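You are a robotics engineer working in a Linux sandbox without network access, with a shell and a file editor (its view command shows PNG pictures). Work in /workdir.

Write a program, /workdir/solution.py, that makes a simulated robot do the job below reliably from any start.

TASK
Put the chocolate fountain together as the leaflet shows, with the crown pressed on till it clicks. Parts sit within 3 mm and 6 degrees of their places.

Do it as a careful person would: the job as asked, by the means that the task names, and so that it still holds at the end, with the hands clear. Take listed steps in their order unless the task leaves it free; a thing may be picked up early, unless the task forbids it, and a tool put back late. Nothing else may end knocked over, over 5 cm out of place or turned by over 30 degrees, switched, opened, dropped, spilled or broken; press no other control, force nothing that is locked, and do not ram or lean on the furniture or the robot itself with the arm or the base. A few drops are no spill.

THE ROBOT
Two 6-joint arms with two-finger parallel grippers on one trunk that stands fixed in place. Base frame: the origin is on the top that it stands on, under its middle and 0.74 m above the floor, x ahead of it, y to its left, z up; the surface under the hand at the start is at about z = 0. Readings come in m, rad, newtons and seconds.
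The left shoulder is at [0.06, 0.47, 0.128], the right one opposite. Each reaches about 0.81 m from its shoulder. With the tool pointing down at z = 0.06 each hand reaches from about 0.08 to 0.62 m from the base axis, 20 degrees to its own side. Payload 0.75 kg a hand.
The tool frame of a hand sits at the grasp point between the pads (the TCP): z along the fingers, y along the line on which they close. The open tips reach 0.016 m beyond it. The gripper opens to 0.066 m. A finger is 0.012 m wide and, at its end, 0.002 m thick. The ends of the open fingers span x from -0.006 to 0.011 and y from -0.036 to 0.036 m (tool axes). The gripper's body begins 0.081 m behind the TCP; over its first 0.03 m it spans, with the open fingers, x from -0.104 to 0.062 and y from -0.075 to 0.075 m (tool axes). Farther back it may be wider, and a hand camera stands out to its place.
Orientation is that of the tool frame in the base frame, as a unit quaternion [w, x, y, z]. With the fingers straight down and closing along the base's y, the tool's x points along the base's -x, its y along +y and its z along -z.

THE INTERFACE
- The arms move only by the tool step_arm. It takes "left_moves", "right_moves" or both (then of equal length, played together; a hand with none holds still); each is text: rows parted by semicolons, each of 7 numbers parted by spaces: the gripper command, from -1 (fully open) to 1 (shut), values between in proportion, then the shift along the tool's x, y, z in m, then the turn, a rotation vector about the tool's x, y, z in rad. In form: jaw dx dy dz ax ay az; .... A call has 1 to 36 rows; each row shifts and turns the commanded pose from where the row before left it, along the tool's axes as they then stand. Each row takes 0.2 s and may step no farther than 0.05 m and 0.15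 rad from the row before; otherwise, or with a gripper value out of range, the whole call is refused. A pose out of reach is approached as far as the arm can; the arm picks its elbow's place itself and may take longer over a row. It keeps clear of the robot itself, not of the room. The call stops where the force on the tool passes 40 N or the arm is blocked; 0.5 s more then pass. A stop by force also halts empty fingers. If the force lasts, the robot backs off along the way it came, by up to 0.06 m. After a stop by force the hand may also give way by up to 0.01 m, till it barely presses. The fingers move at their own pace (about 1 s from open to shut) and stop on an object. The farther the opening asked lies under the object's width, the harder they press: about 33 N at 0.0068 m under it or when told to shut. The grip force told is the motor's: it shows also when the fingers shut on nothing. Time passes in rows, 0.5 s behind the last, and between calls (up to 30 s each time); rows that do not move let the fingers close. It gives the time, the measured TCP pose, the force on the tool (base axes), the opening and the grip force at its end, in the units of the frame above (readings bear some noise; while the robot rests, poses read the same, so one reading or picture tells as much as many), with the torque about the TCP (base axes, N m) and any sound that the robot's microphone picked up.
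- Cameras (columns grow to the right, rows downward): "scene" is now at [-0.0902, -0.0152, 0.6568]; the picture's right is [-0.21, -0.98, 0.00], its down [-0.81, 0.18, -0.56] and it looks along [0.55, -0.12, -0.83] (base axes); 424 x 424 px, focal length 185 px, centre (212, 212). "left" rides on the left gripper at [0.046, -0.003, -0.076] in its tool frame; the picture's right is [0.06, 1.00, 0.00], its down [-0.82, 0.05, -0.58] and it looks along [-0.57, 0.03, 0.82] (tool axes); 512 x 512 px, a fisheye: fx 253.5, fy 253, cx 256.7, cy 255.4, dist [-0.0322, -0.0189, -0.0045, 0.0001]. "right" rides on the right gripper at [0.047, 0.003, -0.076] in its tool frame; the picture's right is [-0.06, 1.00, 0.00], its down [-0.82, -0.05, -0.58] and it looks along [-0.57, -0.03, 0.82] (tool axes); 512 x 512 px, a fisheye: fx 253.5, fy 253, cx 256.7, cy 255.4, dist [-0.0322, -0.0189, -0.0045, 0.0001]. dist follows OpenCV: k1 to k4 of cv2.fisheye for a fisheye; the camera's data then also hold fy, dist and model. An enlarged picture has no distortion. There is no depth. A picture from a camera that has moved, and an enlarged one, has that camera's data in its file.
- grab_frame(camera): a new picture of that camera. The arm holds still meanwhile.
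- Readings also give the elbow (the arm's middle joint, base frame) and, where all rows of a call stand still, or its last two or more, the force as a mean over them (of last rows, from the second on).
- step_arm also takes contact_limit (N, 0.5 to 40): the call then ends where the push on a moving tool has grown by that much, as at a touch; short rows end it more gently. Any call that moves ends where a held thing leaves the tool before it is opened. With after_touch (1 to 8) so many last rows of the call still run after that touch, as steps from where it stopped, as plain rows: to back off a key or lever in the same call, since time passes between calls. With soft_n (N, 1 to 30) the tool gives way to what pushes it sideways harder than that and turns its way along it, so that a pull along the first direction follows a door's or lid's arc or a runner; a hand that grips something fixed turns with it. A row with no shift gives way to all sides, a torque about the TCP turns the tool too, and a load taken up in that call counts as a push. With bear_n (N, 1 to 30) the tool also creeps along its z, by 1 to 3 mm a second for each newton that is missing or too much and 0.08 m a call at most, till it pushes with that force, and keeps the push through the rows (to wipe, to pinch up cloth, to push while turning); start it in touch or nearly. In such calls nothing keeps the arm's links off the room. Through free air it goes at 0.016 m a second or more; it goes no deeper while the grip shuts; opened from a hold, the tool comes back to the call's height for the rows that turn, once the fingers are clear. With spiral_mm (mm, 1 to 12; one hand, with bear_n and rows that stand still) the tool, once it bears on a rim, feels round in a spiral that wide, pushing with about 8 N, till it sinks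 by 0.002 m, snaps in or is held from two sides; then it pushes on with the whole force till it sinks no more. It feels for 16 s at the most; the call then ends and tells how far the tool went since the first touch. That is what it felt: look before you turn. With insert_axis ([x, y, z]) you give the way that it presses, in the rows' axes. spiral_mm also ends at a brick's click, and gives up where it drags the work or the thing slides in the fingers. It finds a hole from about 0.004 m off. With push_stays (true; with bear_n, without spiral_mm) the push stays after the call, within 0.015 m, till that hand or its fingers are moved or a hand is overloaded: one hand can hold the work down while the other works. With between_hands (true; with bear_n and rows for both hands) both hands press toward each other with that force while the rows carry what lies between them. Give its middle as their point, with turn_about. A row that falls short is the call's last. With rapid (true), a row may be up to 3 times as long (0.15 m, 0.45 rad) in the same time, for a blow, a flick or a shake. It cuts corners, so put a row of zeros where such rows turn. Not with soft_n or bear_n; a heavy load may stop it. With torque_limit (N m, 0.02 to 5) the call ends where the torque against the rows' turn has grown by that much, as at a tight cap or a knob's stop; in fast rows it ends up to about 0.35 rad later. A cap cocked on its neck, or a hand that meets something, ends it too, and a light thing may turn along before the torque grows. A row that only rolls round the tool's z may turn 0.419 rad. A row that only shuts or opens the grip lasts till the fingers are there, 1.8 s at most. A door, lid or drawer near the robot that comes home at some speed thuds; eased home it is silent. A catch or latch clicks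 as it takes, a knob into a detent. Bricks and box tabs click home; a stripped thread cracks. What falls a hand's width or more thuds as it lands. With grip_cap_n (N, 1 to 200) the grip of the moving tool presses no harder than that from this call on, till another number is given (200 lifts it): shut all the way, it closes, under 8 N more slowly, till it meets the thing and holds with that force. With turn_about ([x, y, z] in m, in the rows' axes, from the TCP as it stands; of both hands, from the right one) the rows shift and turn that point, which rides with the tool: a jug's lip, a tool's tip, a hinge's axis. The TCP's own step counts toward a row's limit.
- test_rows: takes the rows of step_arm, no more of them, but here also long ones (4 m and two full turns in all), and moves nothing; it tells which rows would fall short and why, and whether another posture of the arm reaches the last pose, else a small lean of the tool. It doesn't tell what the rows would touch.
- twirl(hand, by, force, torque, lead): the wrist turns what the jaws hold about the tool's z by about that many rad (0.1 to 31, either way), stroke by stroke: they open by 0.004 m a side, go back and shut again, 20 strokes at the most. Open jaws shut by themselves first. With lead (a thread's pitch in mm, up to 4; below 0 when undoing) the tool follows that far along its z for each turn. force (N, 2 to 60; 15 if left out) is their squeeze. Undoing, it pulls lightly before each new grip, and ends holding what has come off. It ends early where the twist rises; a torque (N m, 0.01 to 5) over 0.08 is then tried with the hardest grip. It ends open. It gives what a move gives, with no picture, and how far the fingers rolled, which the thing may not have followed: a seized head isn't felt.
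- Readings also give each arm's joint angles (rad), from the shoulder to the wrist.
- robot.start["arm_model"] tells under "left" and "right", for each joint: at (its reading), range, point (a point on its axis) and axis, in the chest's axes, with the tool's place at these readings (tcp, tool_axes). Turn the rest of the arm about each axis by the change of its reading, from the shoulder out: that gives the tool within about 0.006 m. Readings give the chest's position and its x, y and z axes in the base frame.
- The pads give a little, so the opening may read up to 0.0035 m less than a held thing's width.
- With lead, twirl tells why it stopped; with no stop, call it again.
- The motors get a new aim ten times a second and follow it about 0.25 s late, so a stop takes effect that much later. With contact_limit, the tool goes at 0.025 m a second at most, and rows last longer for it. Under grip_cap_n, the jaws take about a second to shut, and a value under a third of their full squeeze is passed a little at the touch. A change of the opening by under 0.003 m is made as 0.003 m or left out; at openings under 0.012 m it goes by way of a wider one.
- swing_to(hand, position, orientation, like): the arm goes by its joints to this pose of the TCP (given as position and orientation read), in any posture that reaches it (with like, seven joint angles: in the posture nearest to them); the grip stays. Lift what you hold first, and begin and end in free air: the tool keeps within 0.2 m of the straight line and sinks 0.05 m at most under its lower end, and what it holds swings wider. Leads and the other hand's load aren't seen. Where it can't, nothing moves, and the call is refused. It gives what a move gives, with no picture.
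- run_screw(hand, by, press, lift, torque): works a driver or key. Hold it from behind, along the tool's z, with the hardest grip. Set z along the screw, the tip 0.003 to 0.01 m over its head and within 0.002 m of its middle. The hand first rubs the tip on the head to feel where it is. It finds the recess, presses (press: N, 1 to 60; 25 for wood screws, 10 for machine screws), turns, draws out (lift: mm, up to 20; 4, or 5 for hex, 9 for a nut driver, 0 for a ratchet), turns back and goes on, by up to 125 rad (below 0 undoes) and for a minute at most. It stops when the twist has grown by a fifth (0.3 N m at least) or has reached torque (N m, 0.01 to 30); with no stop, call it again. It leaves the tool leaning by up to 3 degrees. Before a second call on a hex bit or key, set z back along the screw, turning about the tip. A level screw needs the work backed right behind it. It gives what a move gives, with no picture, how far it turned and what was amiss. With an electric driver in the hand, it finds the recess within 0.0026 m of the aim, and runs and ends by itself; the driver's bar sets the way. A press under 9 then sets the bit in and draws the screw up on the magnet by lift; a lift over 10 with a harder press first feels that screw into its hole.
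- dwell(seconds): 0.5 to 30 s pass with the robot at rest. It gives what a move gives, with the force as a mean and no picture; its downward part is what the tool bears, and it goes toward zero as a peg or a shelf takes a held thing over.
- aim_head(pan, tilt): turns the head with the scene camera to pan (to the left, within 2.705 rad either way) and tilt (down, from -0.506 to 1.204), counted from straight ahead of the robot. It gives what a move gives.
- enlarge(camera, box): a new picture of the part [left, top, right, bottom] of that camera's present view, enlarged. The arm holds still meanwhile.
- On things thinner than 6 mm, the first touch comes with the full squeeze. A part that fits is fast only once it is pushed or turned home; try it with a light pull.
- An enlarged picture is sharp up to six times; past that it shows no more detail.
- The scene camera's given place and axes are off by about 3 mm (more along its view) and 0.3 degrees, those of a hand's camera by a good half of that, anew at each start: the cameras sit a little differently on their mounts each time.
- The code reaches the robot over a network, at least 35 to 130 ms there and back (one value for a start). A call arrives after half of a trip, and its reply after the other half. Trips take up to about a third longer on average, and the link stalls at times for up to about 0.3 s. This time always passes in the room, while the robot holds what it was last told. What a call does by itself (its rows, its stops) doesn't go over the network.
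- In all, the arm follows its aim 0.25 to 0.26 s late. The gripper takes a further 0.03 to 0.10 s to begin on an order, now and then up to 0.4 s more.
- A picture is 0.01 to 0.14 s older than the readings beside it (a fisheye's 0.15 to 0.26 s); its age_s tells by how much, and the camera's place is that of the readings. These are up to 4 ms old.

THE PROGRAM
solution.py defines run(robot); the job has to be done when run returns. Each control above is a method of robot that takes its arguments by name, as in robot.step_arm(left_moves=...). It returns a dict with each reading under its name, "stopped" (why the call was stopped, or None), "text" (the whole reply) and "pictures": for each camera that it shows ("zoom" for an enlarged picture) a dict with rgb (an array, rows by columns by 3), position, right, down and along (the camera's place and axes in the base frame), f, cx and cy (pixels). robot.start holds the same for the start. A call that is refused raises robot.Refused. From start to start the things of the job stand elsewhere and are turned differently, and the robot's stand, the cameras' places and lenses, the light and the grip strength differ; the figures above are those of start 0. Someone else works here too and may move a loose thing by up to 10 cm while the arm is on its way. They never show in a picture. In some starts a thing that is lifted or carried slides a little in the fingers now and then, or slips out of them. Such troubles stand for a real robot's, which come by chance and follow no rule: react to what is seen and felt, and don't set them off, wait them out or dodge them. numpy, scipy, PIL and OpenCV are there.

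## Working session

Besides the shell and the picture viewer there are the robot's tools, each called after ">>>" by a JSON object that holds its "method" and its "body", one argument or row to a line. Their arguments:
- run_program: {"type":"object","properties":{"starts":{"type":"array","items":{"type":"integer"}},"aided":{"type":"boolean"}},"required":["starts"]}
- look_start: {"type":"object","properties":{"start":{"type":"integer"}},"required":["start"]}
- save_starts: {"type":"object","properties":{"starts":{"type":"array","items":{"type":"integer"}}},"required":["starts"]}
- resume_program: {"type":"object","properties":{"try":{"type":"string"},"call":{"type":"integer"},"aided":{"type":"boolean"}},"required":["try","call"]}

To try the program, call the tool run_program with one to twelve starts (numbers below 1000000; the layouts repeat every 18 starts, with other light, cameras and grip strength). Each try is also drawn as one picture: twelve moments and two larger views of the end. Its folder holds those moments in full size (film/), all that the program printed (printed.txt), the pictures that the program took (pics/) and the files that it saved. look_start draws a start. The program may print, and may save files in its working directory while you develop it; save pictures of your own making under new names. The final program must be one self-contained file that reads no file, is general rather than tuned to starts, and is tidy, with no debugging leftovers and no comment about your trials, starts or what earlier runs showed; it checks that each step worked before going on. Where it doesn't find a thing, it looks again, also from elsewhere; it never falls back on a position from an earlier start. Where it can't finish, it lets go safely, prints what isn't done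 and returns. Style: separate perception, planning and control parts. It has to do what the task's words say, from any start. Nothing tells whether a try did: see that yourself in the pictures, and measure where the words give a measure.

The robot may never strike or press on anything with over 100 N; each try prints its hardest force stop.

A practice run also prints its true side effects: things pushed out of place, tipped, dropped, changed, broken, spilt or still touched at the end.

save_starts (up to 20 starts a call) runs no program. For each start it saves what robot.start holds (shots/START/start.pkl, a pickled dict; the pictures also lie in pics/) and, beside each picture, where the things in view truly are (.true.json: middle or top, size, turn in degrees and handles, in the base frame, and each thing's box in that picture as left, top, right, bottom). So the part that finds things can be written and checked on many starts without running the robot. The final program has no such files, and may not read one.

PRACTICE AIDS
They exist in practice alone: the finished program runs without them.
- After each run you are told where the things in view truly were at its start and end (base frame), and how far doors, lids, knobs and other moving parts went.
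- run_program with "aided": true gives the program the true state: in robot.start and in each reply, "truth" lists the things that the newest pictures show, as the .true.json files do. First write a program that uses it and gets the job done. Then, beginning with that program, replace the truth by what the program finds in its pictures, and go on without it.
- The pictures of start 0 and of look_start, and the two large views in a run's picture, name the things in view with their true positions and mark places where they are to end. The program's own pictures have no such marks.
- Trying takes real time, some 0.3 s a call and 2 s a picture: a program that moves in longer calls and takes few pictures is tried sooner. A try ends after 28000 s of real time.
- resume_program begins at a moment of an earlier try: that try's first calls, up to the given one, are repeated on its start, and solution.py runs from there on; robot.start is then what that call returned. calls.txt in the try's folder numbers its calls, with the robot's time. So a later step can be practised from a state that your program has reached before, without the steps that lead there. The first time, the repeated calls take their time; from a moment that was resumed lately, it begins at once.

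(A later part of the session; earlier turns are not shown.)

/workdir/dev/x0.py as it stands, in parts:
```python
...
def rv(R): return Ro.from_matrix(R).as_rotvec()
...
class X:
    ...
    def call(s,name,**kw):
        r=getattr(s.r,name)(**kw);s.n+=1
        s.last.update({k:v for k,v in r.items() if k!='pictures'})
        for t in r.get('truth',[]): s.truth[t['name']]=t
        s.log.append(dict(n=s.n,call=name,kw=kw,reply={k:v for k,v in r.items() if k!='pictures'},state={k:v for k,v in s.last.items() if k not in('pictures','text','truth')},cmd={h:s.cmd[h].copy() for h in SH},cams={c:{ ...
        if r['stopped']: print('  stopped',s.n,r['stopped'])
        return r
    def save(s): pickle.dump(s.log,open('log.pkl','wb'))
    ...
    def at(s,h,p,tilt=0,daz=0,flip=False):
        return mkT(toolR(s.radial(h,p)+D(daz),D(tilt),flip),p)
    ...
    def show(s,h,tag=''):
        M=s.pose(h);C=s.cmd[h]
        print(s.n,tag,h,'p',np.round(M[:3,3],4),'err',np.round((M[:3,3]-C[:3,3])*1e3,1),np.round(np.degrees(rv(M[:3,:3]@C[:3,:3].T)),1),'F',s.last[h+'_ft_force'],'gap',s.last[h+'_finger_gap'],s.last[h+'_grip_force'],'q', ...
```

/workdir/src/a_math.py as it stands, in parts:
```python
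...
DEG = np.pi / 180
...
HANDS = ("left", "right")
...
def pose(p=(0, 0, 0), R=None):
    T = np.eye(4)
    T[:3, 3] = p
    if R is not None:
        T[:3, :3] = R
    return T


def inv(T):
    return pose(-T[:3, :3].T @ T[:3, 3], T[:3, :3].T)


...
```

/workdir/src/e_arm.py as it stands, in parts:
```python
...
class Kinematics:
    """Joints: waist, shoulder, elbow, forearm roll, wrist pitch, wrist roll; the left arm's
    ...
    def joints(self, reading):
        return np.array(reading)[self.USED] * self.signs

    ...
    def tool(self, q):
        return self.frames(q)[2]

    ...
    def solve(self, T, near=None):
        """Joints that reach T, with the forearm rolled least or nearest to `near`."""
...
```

View /workdir/pics/a.png

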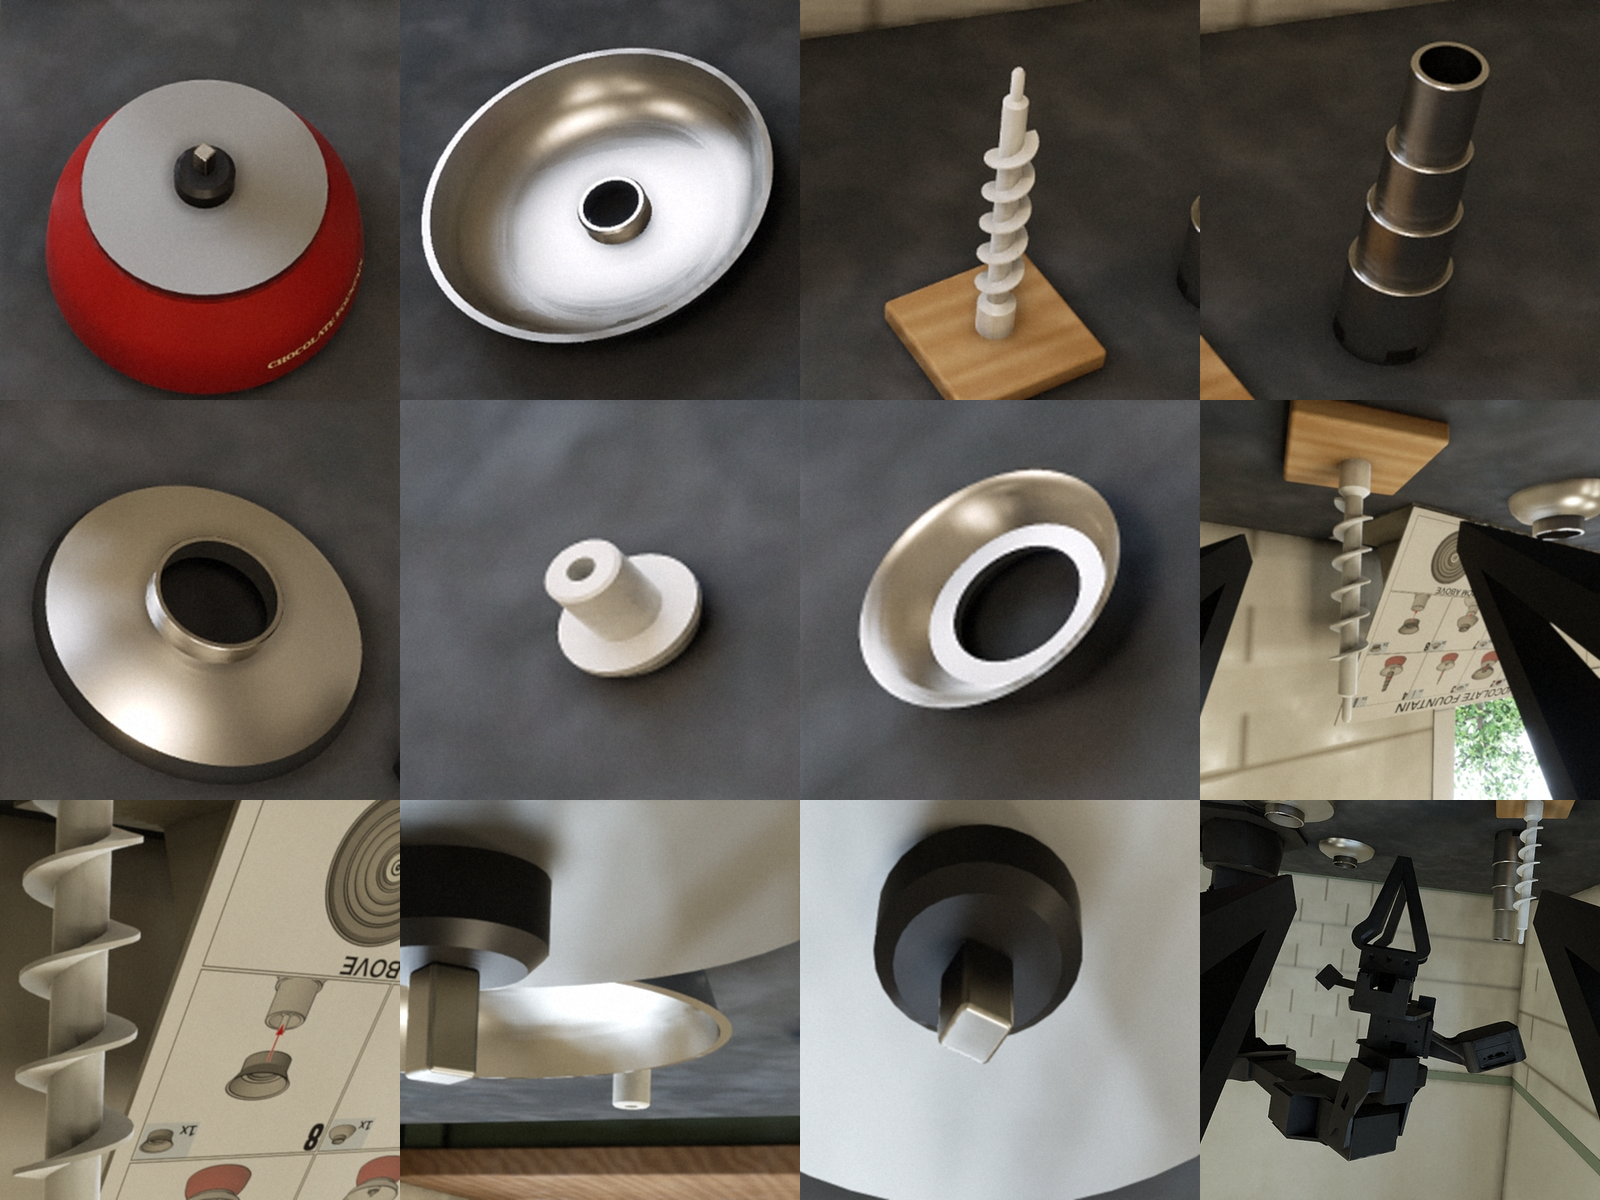

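View /workdir/pics/b.png

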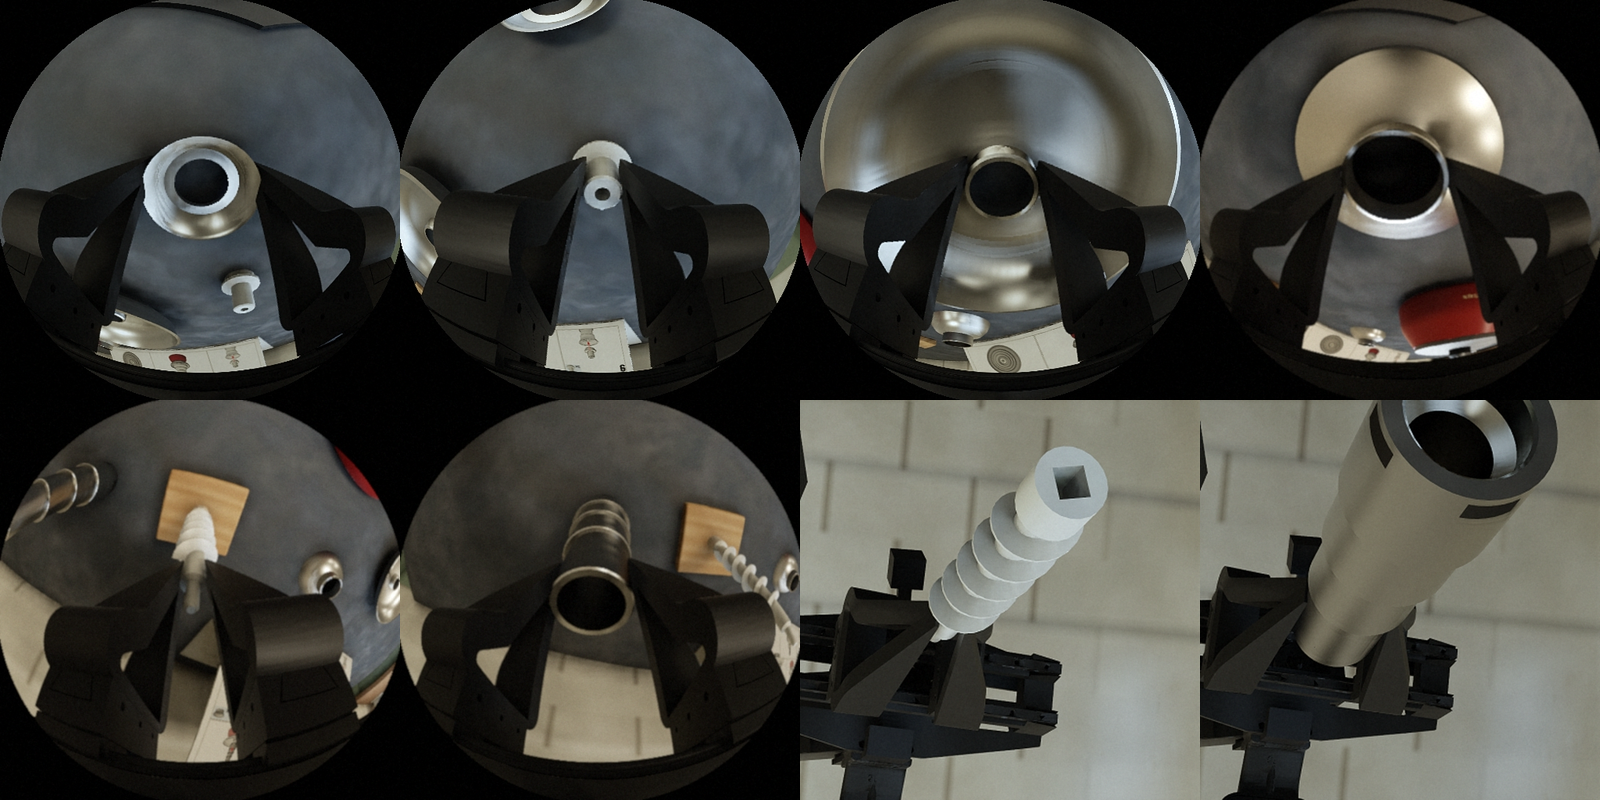

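```bash
cd /workdir; cat > dev/e4.py <<'EOF'
def run(robot):
    x=X(robot);x.rec=[]
    try: main(x)
    finally:
        x.save();pickle.dump(x.rec,open('rec.pkl','wb'))
def main(x):
    K={h:Kinematics(h,x.r.start) for h in HANDS}
    def quat(R):
        q=Ro.from_matrix(R).as_quat();return [float(q[3]),*map(float,q[:3])]
    def rec(tag):
        x.rec.append(dict(tag=tag,t=x.last['time_s'],**{h:dict(cmd=K[h].solve(x.cmd[h]),q=K[h].joints(x.last[h+'_joint angles']),qi=K[h].solve(x.pose(h)),C=x.cmd[h].copy(),T=x.pose(h),F=x.last[h+'_ft_force'],M=x.last[h+'_torque']) for h in HANDS}))
    def both(Q,tag):
        kw={}
        for h in HANDS:
            A=x.cmd[h];rows=[]
            for q in Q[h]:
                B=K[h].tool(q);M=inv(A)@B;rows.append('-1 '+' '.join('%.6f'%v for v in [*M[:3,3],*rv(M[:3,:3])]));A=B
            x.cmd[h]=A;kw[h+'_moves']=';'.join(rows)
        x.call('step_arm',**kw);rec(tag)
    for h,p,t in (('left',[0.36,0.30,0.30],45),('right',[0.25,-0.02,0.27],45)):
        T=x.at(h,p,t);r=x.call('swing_to',hand=h,position=list(map(float,p)),orientation=quat(T[:3,:3]));x.cmd[h]=T;x.show(h);print(r['text'][:200])
    rec('swing')
    q0={h:K[h].solve(x.cmd[h]) for h in HANDS};st=np.array([.1,.1,.15,.3,.3,.3])*DEG;k=0
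    for d,n in ((1,12),(-1,22),(1,20)):
        for i in range(n):
            k+=d;both({h:[q0[h]+st*k] for h in HANDS},'step')
        for s in (1,3,10): x.call('dwell',seconds=s);rec('dwell')
    for d in (-1,1,-1,1):
        both({h:[q0[h]+st*(k+d*2*i) for i in range(1,16)] for h in HANDS},'ramp');k+=30*d
        for s in (1,): x.call('dwell',seconds=s);rec('dwell')
    for rep in range(4):
        k+=(-1)**rep*8
        both({h:[q0[h]+st*(k+(-1)**(i//2+rep)*12*(1-i/16)) for i in range(17)] for h in HANDS},'dither')
        x.call('dwell',seconds=1);rec('dwell')
    print(x.last['text'])
EOF
cat src/a_math.py src/e_arm.py dev/x0.py dev/e4.py > solution.py
```

```text
(no output)
```

>>> {"method": "run_program", "body": {
  "starts": [0,5]
}}

```text
start 0: the program crashed; ended at 114 s after 74 calls; force stops 0; side effects: none; picture: runs/007_start0/film.png
truly, at the start (base frame, m): fountain base middle [0.235, -0.082, 0.052], turned -52.0 degrees; basin middle [0.34, 0.171, 0.018], turned 90.0 degrees; auger middle [0.499, -0.214, 0.098], turned -74.0 degrees; tower middle [0.518, -0.354, 0.083], turned 179.0 degrees; large tier middle [0.178, -0.314, 0.018], turned 174.0 degrees; middle tier middle [0.236, -0.524, 0.018], turned 119.0 degrees; small tier middle [0.472, -0.013, 0.018], turned 168.0 degrees; auger guide middle [0.33, 0.347, 0.017], turned -110.0 degrees; crown middle [0.222, 0.36, 0.011], turned -11.0 degrees; drying peg middle [0.499, -0.214, 0.015], turned -74.0 degrees; leaflet middle [0.656, 0.099, 0.133], turned -90.0 degrees
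truly, at the end (base frame, m): fountain base middle [0.235, -0.082, 0.052], turned -52.0 degrees; basin middle [0.34, 0.171, 0.018], turned 90.0 degrees; auger middle [0.499, -0.214, 0.098], turned -74.0 degrees; tower middle [0.518, -0.354, 0.083], turned 179.0 degrees; large tier middle [0.178, -0.314, 0.018], turned 174.0 degrees; middle tier middle [0.236, -0.524, 0.018], turned 119.0 degrees; small tier middle [0.472, -0.013, 0.018], turned 168.0 degrees; auger guide middle [0.33, 0.347, 0.017], turned -110.0 degrees; crown middle [0.222, 0.36, 0.011], turned -11.0 degrees; drying peg middle [0.499, -0.214, 0.015], turned -74.0 degrees; leaflet middle [0.656, 0.099, 0.133], turned -90.0 degrees
1  left p [0.3598 0.2972 0.2931] err [-0.2 -2.8 -6.9] [0.4 1.3 0.1] F [3.7, -4.9, 3.2] gap 0.066 0.0 q [0.524, -0.499, 0.0, 2.012, -0.003, 0.867, 0.012]
time_s: 2.3
left_position: [0.3598, 0.2972, 0.2931]
left_orientation: [0.359, 0.235, 0.898, -0.097]
left_ft_force: [3.7, -4.9, 3.2]
left_torque: [-0.07, 0.15, 0.02]
left_finger_gap: 0.066
left_grip_fo
2  right p [ 0.2523 -0.0195  0.2554] err [  2.3   0.5 -14.6] [-2.   1.2 -0.5] F [3.3, 8.4, 2.4] gap 0.066 0.1 q [1.166, -0.012, 0.0, 1.672, 0.003, 0.738, 0.002]
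time_s: 4.1
left_position: [0.3598, 0.2975, 0.2928]
left_orientation: [0.36, 0.236, 0.898, -0.096]
left_ft_force: [4.2, -4.1, 3.3]
left_torque: [-0.1, 0.14, 0.04]
left_finger_gap: 0.066
left_grip_forc
Traceback (most recent call last):
  File "solution.py", line 249, in run
    try: main(x)
         ~~~~^^^
  File "solution.py", line 279, in main
    both({h:[q0[h]+st*(k+(-1)**(i//2+rep)*12*(1-i/16)) for i in range(17)] for h in HANDS},'dither')
    ~~~~^^^^^^^^^^^^^^^^^^^^^^^^^^^^^^^^^^^^^^^^^^^^^^^^^^^^^^^^^^^^^^^^^^^^^^^^^^^^^^^^^^^^^^^^^^^^
  File "solution.py", line 265, in both
    x.call('step_arm',**kw);rec(tag)
    ~~~~~~^^^^^^^^^^^^^^^^^
  File "solution.py", line 190, in call
    r=getattr(s.r,name)(**kw);s.n+=1
Refused: row 1 steps farther than a row can; nothing moved

start 5: the program crashed; ended at 118 s after 74 calls; force stops 0; side effects: none; picture: runs/007_start5/film.png
truly, at the start (base frame, m): fountain base middle [0.26, -0.096, 0.052], turned 96.0 degrees; basin middle [0.285, 0.112, 0.018], turned -92.0 degrees; auger middle [0.542, -0.24, 0.098], turned -88.0 degrees; tower middle [0.445, -0.115, 0.083], turned 70.0 degrees; large tier middle [0.21, -0.324, 0.018], turned 168.0 degrees; middle tier middle [0.483, -0.388, 0.018], turned 18.0 degrees; small tier middle [0.454, 0.015, 0.018], turned 12.0 degrees; auger guide middle [0.37, 0.284, 0.017], turned -43.0 degrees; crown middle [0.481, 0.188, 0.011], turned 116.0 degrees; drying peg middle [0.542, -0.24, 0.015], turned -88.0 degrees; leaflet middle [0.67, 0.17, 0.133], turned -90.0 degrees
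truly, at the end (base frame, m): fountain base middle [0.26, -0.096, 0.052], turned 96.0 degrees; basin middle [0.285, 0.112, 0.018], turned -92.0 degrees; auger middle [0.542, -0.24, 0.098], turned -88.0 degrees; tower middle [0.445, -0.115, 0.083], turned 70.0 degrees; large tier middle [0.21, -0.324, 0.018], turned 168.0 degrees; middle tier middle [0.483, -0.388, 0.018], turned 18.0 degrees; small tier middle [0.454, 0.015, 0.018], turned 12.0 degrees; auger guide middle [0.37, 0.284, 0.017], turned -43.0 degrees; crown middle [0.481, 0.188, 0.011], turned 116.0 degrees; leaflet middle [0.67, 0.17, 0.133], turned -90.0 degrees; drying peg middle [0.542, -0.24, 0.015], turned -88.0 degrees
1  left p [0.3594 0.2979 0.2934] err [-0.6 -2.1 -6.6] [ 0.5  1.1 -0.2] F [3.5, -4.3, 3.3] gap 0.066 0.1 q [0.52, -0.503, 0.0, 2.012, 0.002, 0.867, -0.002]
time_s: 2.4
left_position: [0.3594, 0.2979, 0.2934]
left_orientation: [0.36, 0.238, 0.897, -0.097]
left_ft_force: [3.5, -4.3, 3.3]
left_torque: [-0.02, 0.18, 0.09]
left_finger_gap: 0.066
left_grip_for
2  right p [ 0.2518 -0.0224  0.2635] err [ 1.8 -2.4 -6.5] [-1.2  0.6 -0.4] F [-1.5, -1.5, 1.2] gap 0.066 0.1 q [1.168, -0.031, 0.0, 1.674, -0.002, 0.738, 0.005]
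time_s: 4.2
left_position: [0.3592, 0.2981, 0.2929]
left_orientation: [0.359, 0.239, 0.897, -0.097]
left_ft_force: [3.6, -4.2, 2.8]
left_torque: [0.02, 0.2, 0.04]
left_finger_gap: 0.066
left_grip_forc
Traceback (most recent call last):
  File "solution.py", line 249, in run
    try: main(x)
         ~~~~^^^
  File "solution.py", line 279, in main
    both({h:[q0[h]+st*(k+(-1)**(i//2+rep)*12*(1-i/16)) for i in range(17)] for h in HANDS},'dither')
    ~~~~^^^^^^^^^^^^^^^^^^^^^^^^^^^^^^^^^^^^^^^^^^^^^^^^^^^^^^^^^^^^^^^^^^^^^^^^^^^^^^^^^^^^^^^^^^^^
  File "solution.py", line 265, in both
    x.call('step_arm',**kw);rec(tag)
    ~~~~~~^^^^^^^^^^^^^^^^^
  File "solution.py", line 190, in call
    r=getattr(s.r,name)(**kw);s.n+=1
Refused: row 1 steps farther than a row can; nothing moved
```

```bash
cd /workdir; cat > dev/t4.py <<'EOF'
import pickle,numpy as np,sys
np.set_printoptions(precision=2,suppress=True,linewidth=200,floatmode='fixed')
R=pickle.load(open(sys.argv[1]+'/rec.pkl','rb'));h=sys.argv[2]
q0=R[0][h]['cmd']
for r in R:
    d=r[h];print('%-6s %6.1f'%(r['tag'],r['t']),np.degrees(d['cmd']-q0)[[0,3]],np.degrees(d['qi']-q0),'lag',np.degrees(d['cmd']-d['qi']),d['F'],d['M'])
EOF
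python dev/t4.py runs/007_start0 right
```

```text
swing     4.1 [0.00 0.00] [-0.25  1.47  0.01  0.10  0.82  0.28] lag [ 0.25 -1.47 -0.01 -0.10 -0.82 -0.28] [3.3, 8.4, 2.4] [-0.13, 0.05, -0.05]
step      4.8 [0.10 0.30] [-0.23  1.47  0.23  0.25  0.60  0.33] lag [ 0.33 -1.37 -0.08  0.05 -0.30 -0.03] [4.8, 6.6, 0.7] [0.09, -0.07, 0.05]
step      5.6 [0.20 0.60] [0.06 1.49 0.65 0.02 0.65 1.05] lag [ 0.14 -1.29 -0.35  0.58 -0.05 -0.45] [2.7, 5.8, 0.2] [0.08, -0.01, -0.04]
step      6.3 [0.30 0.90] [0.02 1.46 0.75 0.79 0.90 0.87] lag [ 0.28 -1.16 -0.30  0.11 -0.00  0.03] [2.5, 5.8, 0.9] [0.0, -0.07, 0.07]
step      7.1 [0.40 1.20] [0.03 1.51 0.86 1.19 1.32 0.92] lag [ 0.37 -1.11 -0.26  0.01 -0.12  0.28] [2.2, 3.7, 0.2] [0.03, -0.18, 0.06]
step      7.9 [0.50 1.50] [0.11 1.46 1.03 1.32 1.73 1.41] lag [ 0.39 -0.96 -0.28  0.18 -0.23  0.09] [2.5, 1.7, -0.1] [0.05, -0.12, 0.02]
step      8.6 [0.60 1.80] [0.30 1.43 1.12 1.54 1.90 1.94] lag [ 0.30 -0.83 -0.22  0.26 -0.10 -0.14] [2.0, 2.0, 0.2] [0.06, -0.1, 0.06]
step      9.4 [0.70 2.10] [0.33 1.40 1.39 2.37 1.90 1.81] lag [ 0.37 -0.70 -0.34 -0.27  0.20  0.29] [1.6, 3.0, 2.8] [0.03, -0.09, -0.03]
step     10.1 [0.80 2.40] [0.68 1.39 1.50 1.81 2.28 2.67] lag [ 0.12 -0.59 -0.30  0.59  0.12 -0.27] [2.3, 2.1, 2.7] [0.08, -0.04, 0.04]
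step     10.9 [0.90 2.70] [0.70 1.43 1.49 2.14 2.83 2.93] lag [ 0.20 -0.53 -0.14  0.56 -0.13 -0.23] [2.4, 1.1, 3.5] [-0.13, -0.04, 0.09]
step     11.7 [1.00 3.00] [0.82 1.41 1.85 2.35 3.01 3.26] lag [ 0.18 -0.41 -0.35  0.65 -0.01 -0.26] [2.4, 1.4, 2.3] [0.0, -0.01, 0.05]
step     12.6 [1.10 3.30] [0.95 1.44 1.90 3.30 3.39 3.28] lag [ 0.15 -0.34 -0.25 -0.00 -0.09  0.02] [0.3, 1.8, 2.6] [0.11, -0.06, -0.06]
step     13.4 [1.20 3.60] [0.99 1.45 2.41 3.61 3.49 3.63] lag [ 0.21 -0.25 -0.61 -0.01  0.11 -0.03] [2.1, 2.5, 2.0] [-0.04, -0.04, -0.02]
dwell    15.0 [1.20 3.60] [1.03 1.42 2.52 3.58 3.40 3.68] lag [ 0.17 -0.22 -0.72  0.02  0.20 -0.08] [1.7, 2.2, 2.6] [-0.06, -0.02, -0.05]
dwell    18.5 [1.20 3.60] [0.97 1.47 2.59 3.73 3.36 3.55] lag [ 0.23 -0.27 -0.79 -0.13  0.24  0.05] [0.6, 1.2, 2.5] [-0.06, -0.02, -0.01]
dwell    29.1 [1.20 3.60] [1.07 1.49 2.71 3.65 3.39 3.58] lag [ 0.13 -0.29 -0.91 -0.05  0.21  0.02] [0.3, 0.2, 0.5] [-0.04, -0.01, -0.02]
step     29.8 [1.10 3.30] [1.08 1.52 2.68 3.84 3.41 3.06] lag [ 0.02 -0.42 -1.03 -0.54 -0.11  0.24] [-1.5, -4.5, -1.0] [-0.02, 0.06, -0.08]
step     30.6 [1.00 3.00] [1.13 1.54 2.69 3.04 3.01 3.14] lag [-0.13 -0.54 -1.19 -0.04 -0.01 -0.14] [-1.4, -4.0, -1.2] [-0.13, 0.11, 0.02]
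step     31.3 [0.90 2.70] [1.08 1.51 2.43 2.77 3.06 3.00] lag [-0.18 -0.61 -1.08 -0.07 -0.36 -0.30] [-2.9, -5.2, -2.7] [-0.01, 0.1, -0.04]
step     32.1 [0.80 2.40] [1.07 1.53 2.11 2.26 2.70 2.99] lag [-0.27 -0.73 -0.91  0.14 -0.30 -0.59] [-2.4, -2.2, -1.7] [-0.11, 0.14, -0.04]
step     33.0 [0.70 2.10] [1.04 1.53 1.84 2.20 2.39 1.99] lag [-0.34 -0.83 -0.79 -0.10 -0.29  0.11] [-1.5, -3.3, -3.5] [0.03, 0.05, 0.03]
step     33.9 [0.60 1.80] [1.06 1.51 1.71 1.40 1.83 2.25] lag [-0.46 -0.91 -0.81  0.40 -0.03 -0.45] [-1.1, -1.6, -1.9] [-0.08, 0.04, 0.01]
step     34.7 [0.50 1.50] [0.74 1.49 1.47 1.93 1.99 1.45] lag [-0.24 -0.99 -0.72 -0.43 -0.49  0.05] [-1.9, -4.1, -3.7] [0.15, -0.1, -0.04]
step     35.4 [0.40 1.20] [0.63 1.53 1.39 1.79 1.71 0.89] lag [-0.23 -1.13 -0.79 -0.59 -0.51  0.31] [1.1, 0.4, -2.7] [-0.1, 0.15, -0.06]
step     36.3 [0.30 0.90] [0.53 1.51 1.15 1.29 1.51 0.63] lag [-0.23 -1.21 -0.70 -0.39 -0.61  0.27] [-1.7, -1.7, -2.7] [0.02, 0.04, -0.02]
step     37.1 [0.20 0.60] [0.53 1.48 1.19 0.39 0.85 0.92] lag [-0.33 -1.28 -0.89  0.21 -0.25 -0.32] [0.7, 2.2, -1.0] [-0.15, 0.04, 0.05]
step     37.9 [0.10 0.30] [0.53 1.48 1.02 0.25 0.88 0.65] lag [-0.43 -1.38 -0.87  0.05 -0.58 -0.35] [-0.5, -0.5, -3.4] [0.08, 0.09, -0.08]
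step     38.7 [0.00 0.00] [ 0.24  1.43  0.94  0.46  0.50 -0.04] lag [-0.24 -1.43 -0.94 -0.46 -0.50  0.04] [-0.7, 0.0, -3.4] [-0.04, 0.03, -0.06]
step     39.4 [-0.10 -0.30] [ 0.22  1.43  0.75 -0.28  0.21 -0.22] lag [-0.32 -1.53 -0.90 -0.02 -0.51 -0.08] [-0.7, 1.1, -3.9] [-0.06, 0.1, -0.07]
step     40.3 [-0.20 -0.60] [-0.00  1.26  0.44 -0.20  0.11 -0.79] lag [-0.20 -1.46 -0.74 -0.40 -0.71  0.19] [1.0, 3.1, -1.9] [-0.13, 0.11, -0.04]
step     41.1 [-0.30 -0.90] [-0.04  1.03  0.44 -0.66 -0.32 -1.08] lag [-0.26 -1.33 -0.89 -0.24 -0.58  0.18] [0.5, 4.3, -1.4] [-0.09, 0.17, -0.09]
step     41.8 [-0.40 -1.20] [-0.08  0.96  0.49 -1.04 -0.78 -1.25] lag [-0.32 -1.36 -1.09 -0.16 -0.42  0.05] [-0.5, 0.0, -2.8] [-0.13, 0.08, 0.05]
step     42.6 [-0.50 -1.50] [-0.32  0.97 -0.05 -1.13 -0.69 -1.85] lag [-0.18 -1.47 -0.70 -0.37 -0.81  0.35] [0.2, 0.6, -4.1] [-0.09, 0.05, 0.03]
step     43.3 [-0.60 -1.80] [-0.34  0.85 -0.11 -1.37 -1.04 -2.08] lag [-0.26 -1.45 -0.79 -0.43 -0.76  0.28] [0.5, 2.7, -2.4] [-0.14, 0.09, -0.08]
step     44.1 [-0.70 -2.10] [-0.40  0.82 -0.30 -1.90 -1.37 -2.01] lag [-0.30 -1.52 -0.75 -0.20 -0.73 -0.09] [-1.3, 0.6, -2.6] [-0.14, 0.07, -0.08]
step     44.9 [-0.80 -2.40] [-0.40  0.80 -0.54 -2.28 -1.53 -2.42] lag [-0.40 -1.60 -0.66 -0.12 -0.87  0.02] [0.1, 1.8, -3.9] [-0.1, 0.08, -0.07]
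step     45.6 [-0.90 -2.70] [-0.48  0.62 -0.58 -2.60 -2.23 -2.60] lag [-0.42 -1.52 -0.77 -0.10 -0.47 -0.10] [0.8, 3.6, -1.7] [-0.18, 0.04, -0.02]
step     46.4 [-1.00 -3.00] [-0.66  0.50 -0.69 -2.95 -2.50 -3.04] lag [-0.34 -1.50 -0.81 -0.05 -0.50  0.04] [-0.4, 2.2, -3.0] [-0.1, 0.12, -0.06]
dwell    48.0 [-1.00 -3.00] [-0.76  0.43 -0.71 -2.65 -2.50 -3.36] lag [-0.24 -1.43 -0.79 -0.35 -0.50  0.36] [-0.2, 2.1, -2.7] [-0.1, 0.13, -0.04]
dwell    51.5 [-1.00 -3.00] [-0.70  0.32 -0.66 -2.96 -2.65 -3.03] lag [-0.30 -1.32 -0.84 -0.04 -0.35  0.03] [0.6, 2.7, -2.8] [-0.07, 0.12, 0.0]
dwell    62.1 [-1.00 -3.00] [-0.81  0.22 -0.90 -2.87 -2.60 -3.17] lag [-0.19 -1.22 -0.60 -0.13 -0.40  0.17] [0.8, 3.3, -0.8] [-0.04, 0.08, -0.02]
step     62.8 [-0.90 -2.70] [-0.80  0.24 -0.96 -2.95 -2.48 -2.60] lag [-0.10 -1.14 -0.39  0.25 -0.22 -0.10] [0.4, 2.7, 0.1] [0.04, -0.02, 0.03]
step     63.7 [-0.80 -2.40] [-0.83  0.15 -0.85 -2.33 -2.22 -2.87] lag [ 0.03 -0.95 -0.35 -0.07 -0.18  0.47] [0.5, 3.3, -0.2] [0.1, -0.1, -0.02]
step     64.4 [-0.70 -2.10] [-0.83  0.17 -0.85 -2.42 -1.69 -1.89] lag [ 0.13 -0.87 -0.20  0.32 -0.41 -0.21] [0.1, 0.3, 0.8] [0.1, -0.07, 0.06]
step     65.2 [-0.60 -1.80] [-0.79  0.19 -0.83 -2.26 -1.49 -1.60] lag [ 0.19 -0.79 -0.07  0.46 -0.31 -0.20] [1.5, 2.5, 2.1] [0.11, -0.15, 0.08]
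step     66.0 [-0.50 -1.50] [-0.76  0.16 -0.35 -1.77 -1.52 -1.47] lag [ 0.26 -0.66 -0.40  0.27  0.02 -0.03] [3.5, 2.7, 2.5] [-0.1, -0.06, 0.08]
step     66.7 [-0.40 -1.20] [-0.59  0.18 -0.39 -1.70 -0.76 -0.69] lag [ 0.19 -0.58 -0.21  0.50 -0.44 -0.51] [-0.5, -3.0, -0.2] [0.09, -0.06, 0.1]
step     67.5 [-0.30 -0.90] [-0.59  0.16  0.08 -0.54 -0.93 -1.18] lag [ 0.29 -0.46 -0.53 -0.36  0.03  0.28] [1.8, 2.5, 2.9] [-0.13, 0.06, -0.05]
step     68.2 [-0.20 -0.60] [-0.47  0.14  0.18 -0.98 -0.75 -0.61] lag [ 0.27 -0.34 -0.48  0.38  0.15  0.01] [1.0, -0.3, 0.8] [0.08, -0.02, 0.05]
step     69.0 [-0.10 -0.30] [-0.30  0.25  0.09 -0.53 -0.17 -0.18] lag [ 0.20 -0.35 -0.24  0.23 -0.13 -0.12] [-0.9, -0.4, 1.5] [0.11, -0.06, -0.06]
step     69.8 [0.00 0.00] [-0.30  0.29  0.27  0.04 -0.19 -0.10] lag [ 0.30 -0.29 -0.27 -0.04  0.19  0.10] [0.5, 1.0, 3.5] [0.06, -0.11, 0.02]
step     70.5 [0.10 0.30] [-0.29  0.40  0.24  0.19  0.76  0.11] lag [ 0.39 -0.30 -0.09  0.11 -0.46  0.19] [1.7, -0.6, 2.7] [0.09, -0.14, 0.06]
step     71.3 [0.20 0.60] [-0.08  0.51  0.39  0.19  0.74  0.66] lag [ 0.28 -0.31 -0.09  0.41 -0.14 -0.06] [1.1, -0.2, 2.1] [0.06, -0.11, 0.04]
step     72.0 [0.30 0.90] [0.09 0.58 0.66 0.45 1.13 1.07] lag [ 0.21 -0.28 -0.21  0.45 -0.23 -0.17] [0.0, -0.7, 1.5] [0.16, -0.13, -0.07]
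step     72.8 [0.40 1.20] [0.03 0.64 0.90 1.35 1.20 0.75] lag [ 0.37 -0.24 -0.30 -0.15 -0.00  0.45] [1.1, 0.6, 2.7] [0.03, -0.12, 0.05]
step     73.5 [0.50 1.50] [0.09 0.77 1.06 1.51 1.61 1.11] lag [ 0.41 -0.27 -0.31 -0.01 -0.11  0.39] [1.2, -1.5, 0.6] [0.1, -0.08, 0.01]
step     74.3 [0.60 1.80] [0.26 0.83 1.25 1.59 1.85 1.66] lag [ 0.34 -0.23 -0.35  0.21 -0.05  0.14] [1.1, 1.0, 2.3] [0.04, -0.17, 0.08]
step     75.1 [0.70 2.10] [0.41 0.85 1.72 1.76 1.88 2.02] lag [ 0.29 -0.15 -0.67  0.34  0.22  0.08] [1.8, 0.9, 2.5] [-0.16, -0.06, 0.06]
step     75.9 [0.80 2.40] [0.46 0.99 1.73 2.33 2.68 2.38] lag [ 0.34 -0.19 -0.53  0.07 -0.28  0.02] [-0.1, -1.8, 0.2] [0.1, -0.09, -0.01]
step     76.6 [0.90 2.70] [0.53 0.96 1.86 2.55 2.82 2.58] lag [ 0.37 -0.06 -0.51  0.15 -0.12  0.12] [-0.1, -1.1, 0.4] [0.08, -0.13, 0.04]
step     77.4 [1.00 3.00] [0.75 1.06 1.92 2.59 2.87 3.12] lag [ 0.25 -0.06 -0.42  0.41  0.13 -0.12] [1.0, -0.7, 3.2] [0.01, -0.07, 0.09]
dwell    79.0 [1.00 3.00] [0.80 1.01 2.08 2.55 2.76 3.18] lag [ 0.20 -0.01 -0.58  0.45  0.24 -0.18] [1.2, -0.7, 3.3] [-0.02, -0.08, 0.07]
dwell    82.5 [1.00 3.00] [0.84 1.15 1.99 2.53 2.98 3.30] lag [ 0.16 -0.15 -0.49  0.47  0.02 -0.30] [1.3, 0.0, 2.3] [0.0, -0.09, 0.08]
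dwell    93.0 [1.00 3.00] [0.97 1.16 2.25 2.43 2.87 3.37] lag [ 0.03 -0.16 -0.75  0.57  0.13 -0.37] [-0.9, -2.0, 1.1] [0.02, -0.05, 0.08]
ramp     96.6 [-2.00 -6.00] [-1.59 -0.65 -1.89 -6.13 -5.42 -5.95] lag [-0.41 -1.35 -1.11  0.13 -0.58 -0.05] [0.0, 1.5, -3.6] [-0.18, 0.1, 0.01]
dwell    98.4 [-2.00 -6.00] [-1.50 -0.72 -1.96 -6.65 -5.43 -5.49] lag [-0.50 -1.28 -1.04  0.65 -0.57 -0.51] [0.0, 2.1, -3.1] [-0.11, 0.08, 0.03]
ramp    102.0 [1.00 3.00] [0.71 1.27 1.67 2.75 3.10 2.63] lag [ 0.29 -0.27 -0.17  0.25 -0.10  0.37] [0.6, -0.6, 2.5] [0.09, -0.14, 0.03]
dwell   103.5 [1.00 3.00] [0.80 1.31 1.65 2.64 3.22 2.77] lag [ 0.20 -0.31 -0.15  0.36 -0.22  0.23] [1.0, 0.4, 2.1] [0.05, -0.11, 0.05]
ramp    107.1 [-2.00 -6.00] [-1.84 -0.63 -2.15 -5.11 -5.23 -6.56] lag [-0.16 -1.37 -0.85 -0.89 -0.77  0.56] [-1.0, 1.7, -3.1] [-0.08, 0.12, -0.09]
dwell   108.7 [-2.00 -6.00] [-1.81 -0.69 -2.16 -5.18 -5.29 -6.58] lag [-0.19 -1.31 -0.84 -0.82 -0.71  0.58] [-0.7, 1.2, -2.8] [-0.06, 0.09, -0.04]
ramp    112.4 [1.00 3.00] [0.41 1.42 1.67 3.55 3.03 2.23] lag [ 0.59 -0.42 -0.17 -0.55 -0.03  0.77] [1.5, 0.7, 2.2] [0.08, -0.09, 0.05]
dwell   114.0 [1.00 3.00] [0.49 1.42 1.83 3.29 2.94 2.59] lag [ 0.51 -0.42 -0.33 -0.29  0.06  0.41] [0.6, -1.5, 1.8] [0.1, -0.05, 0.06]
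```

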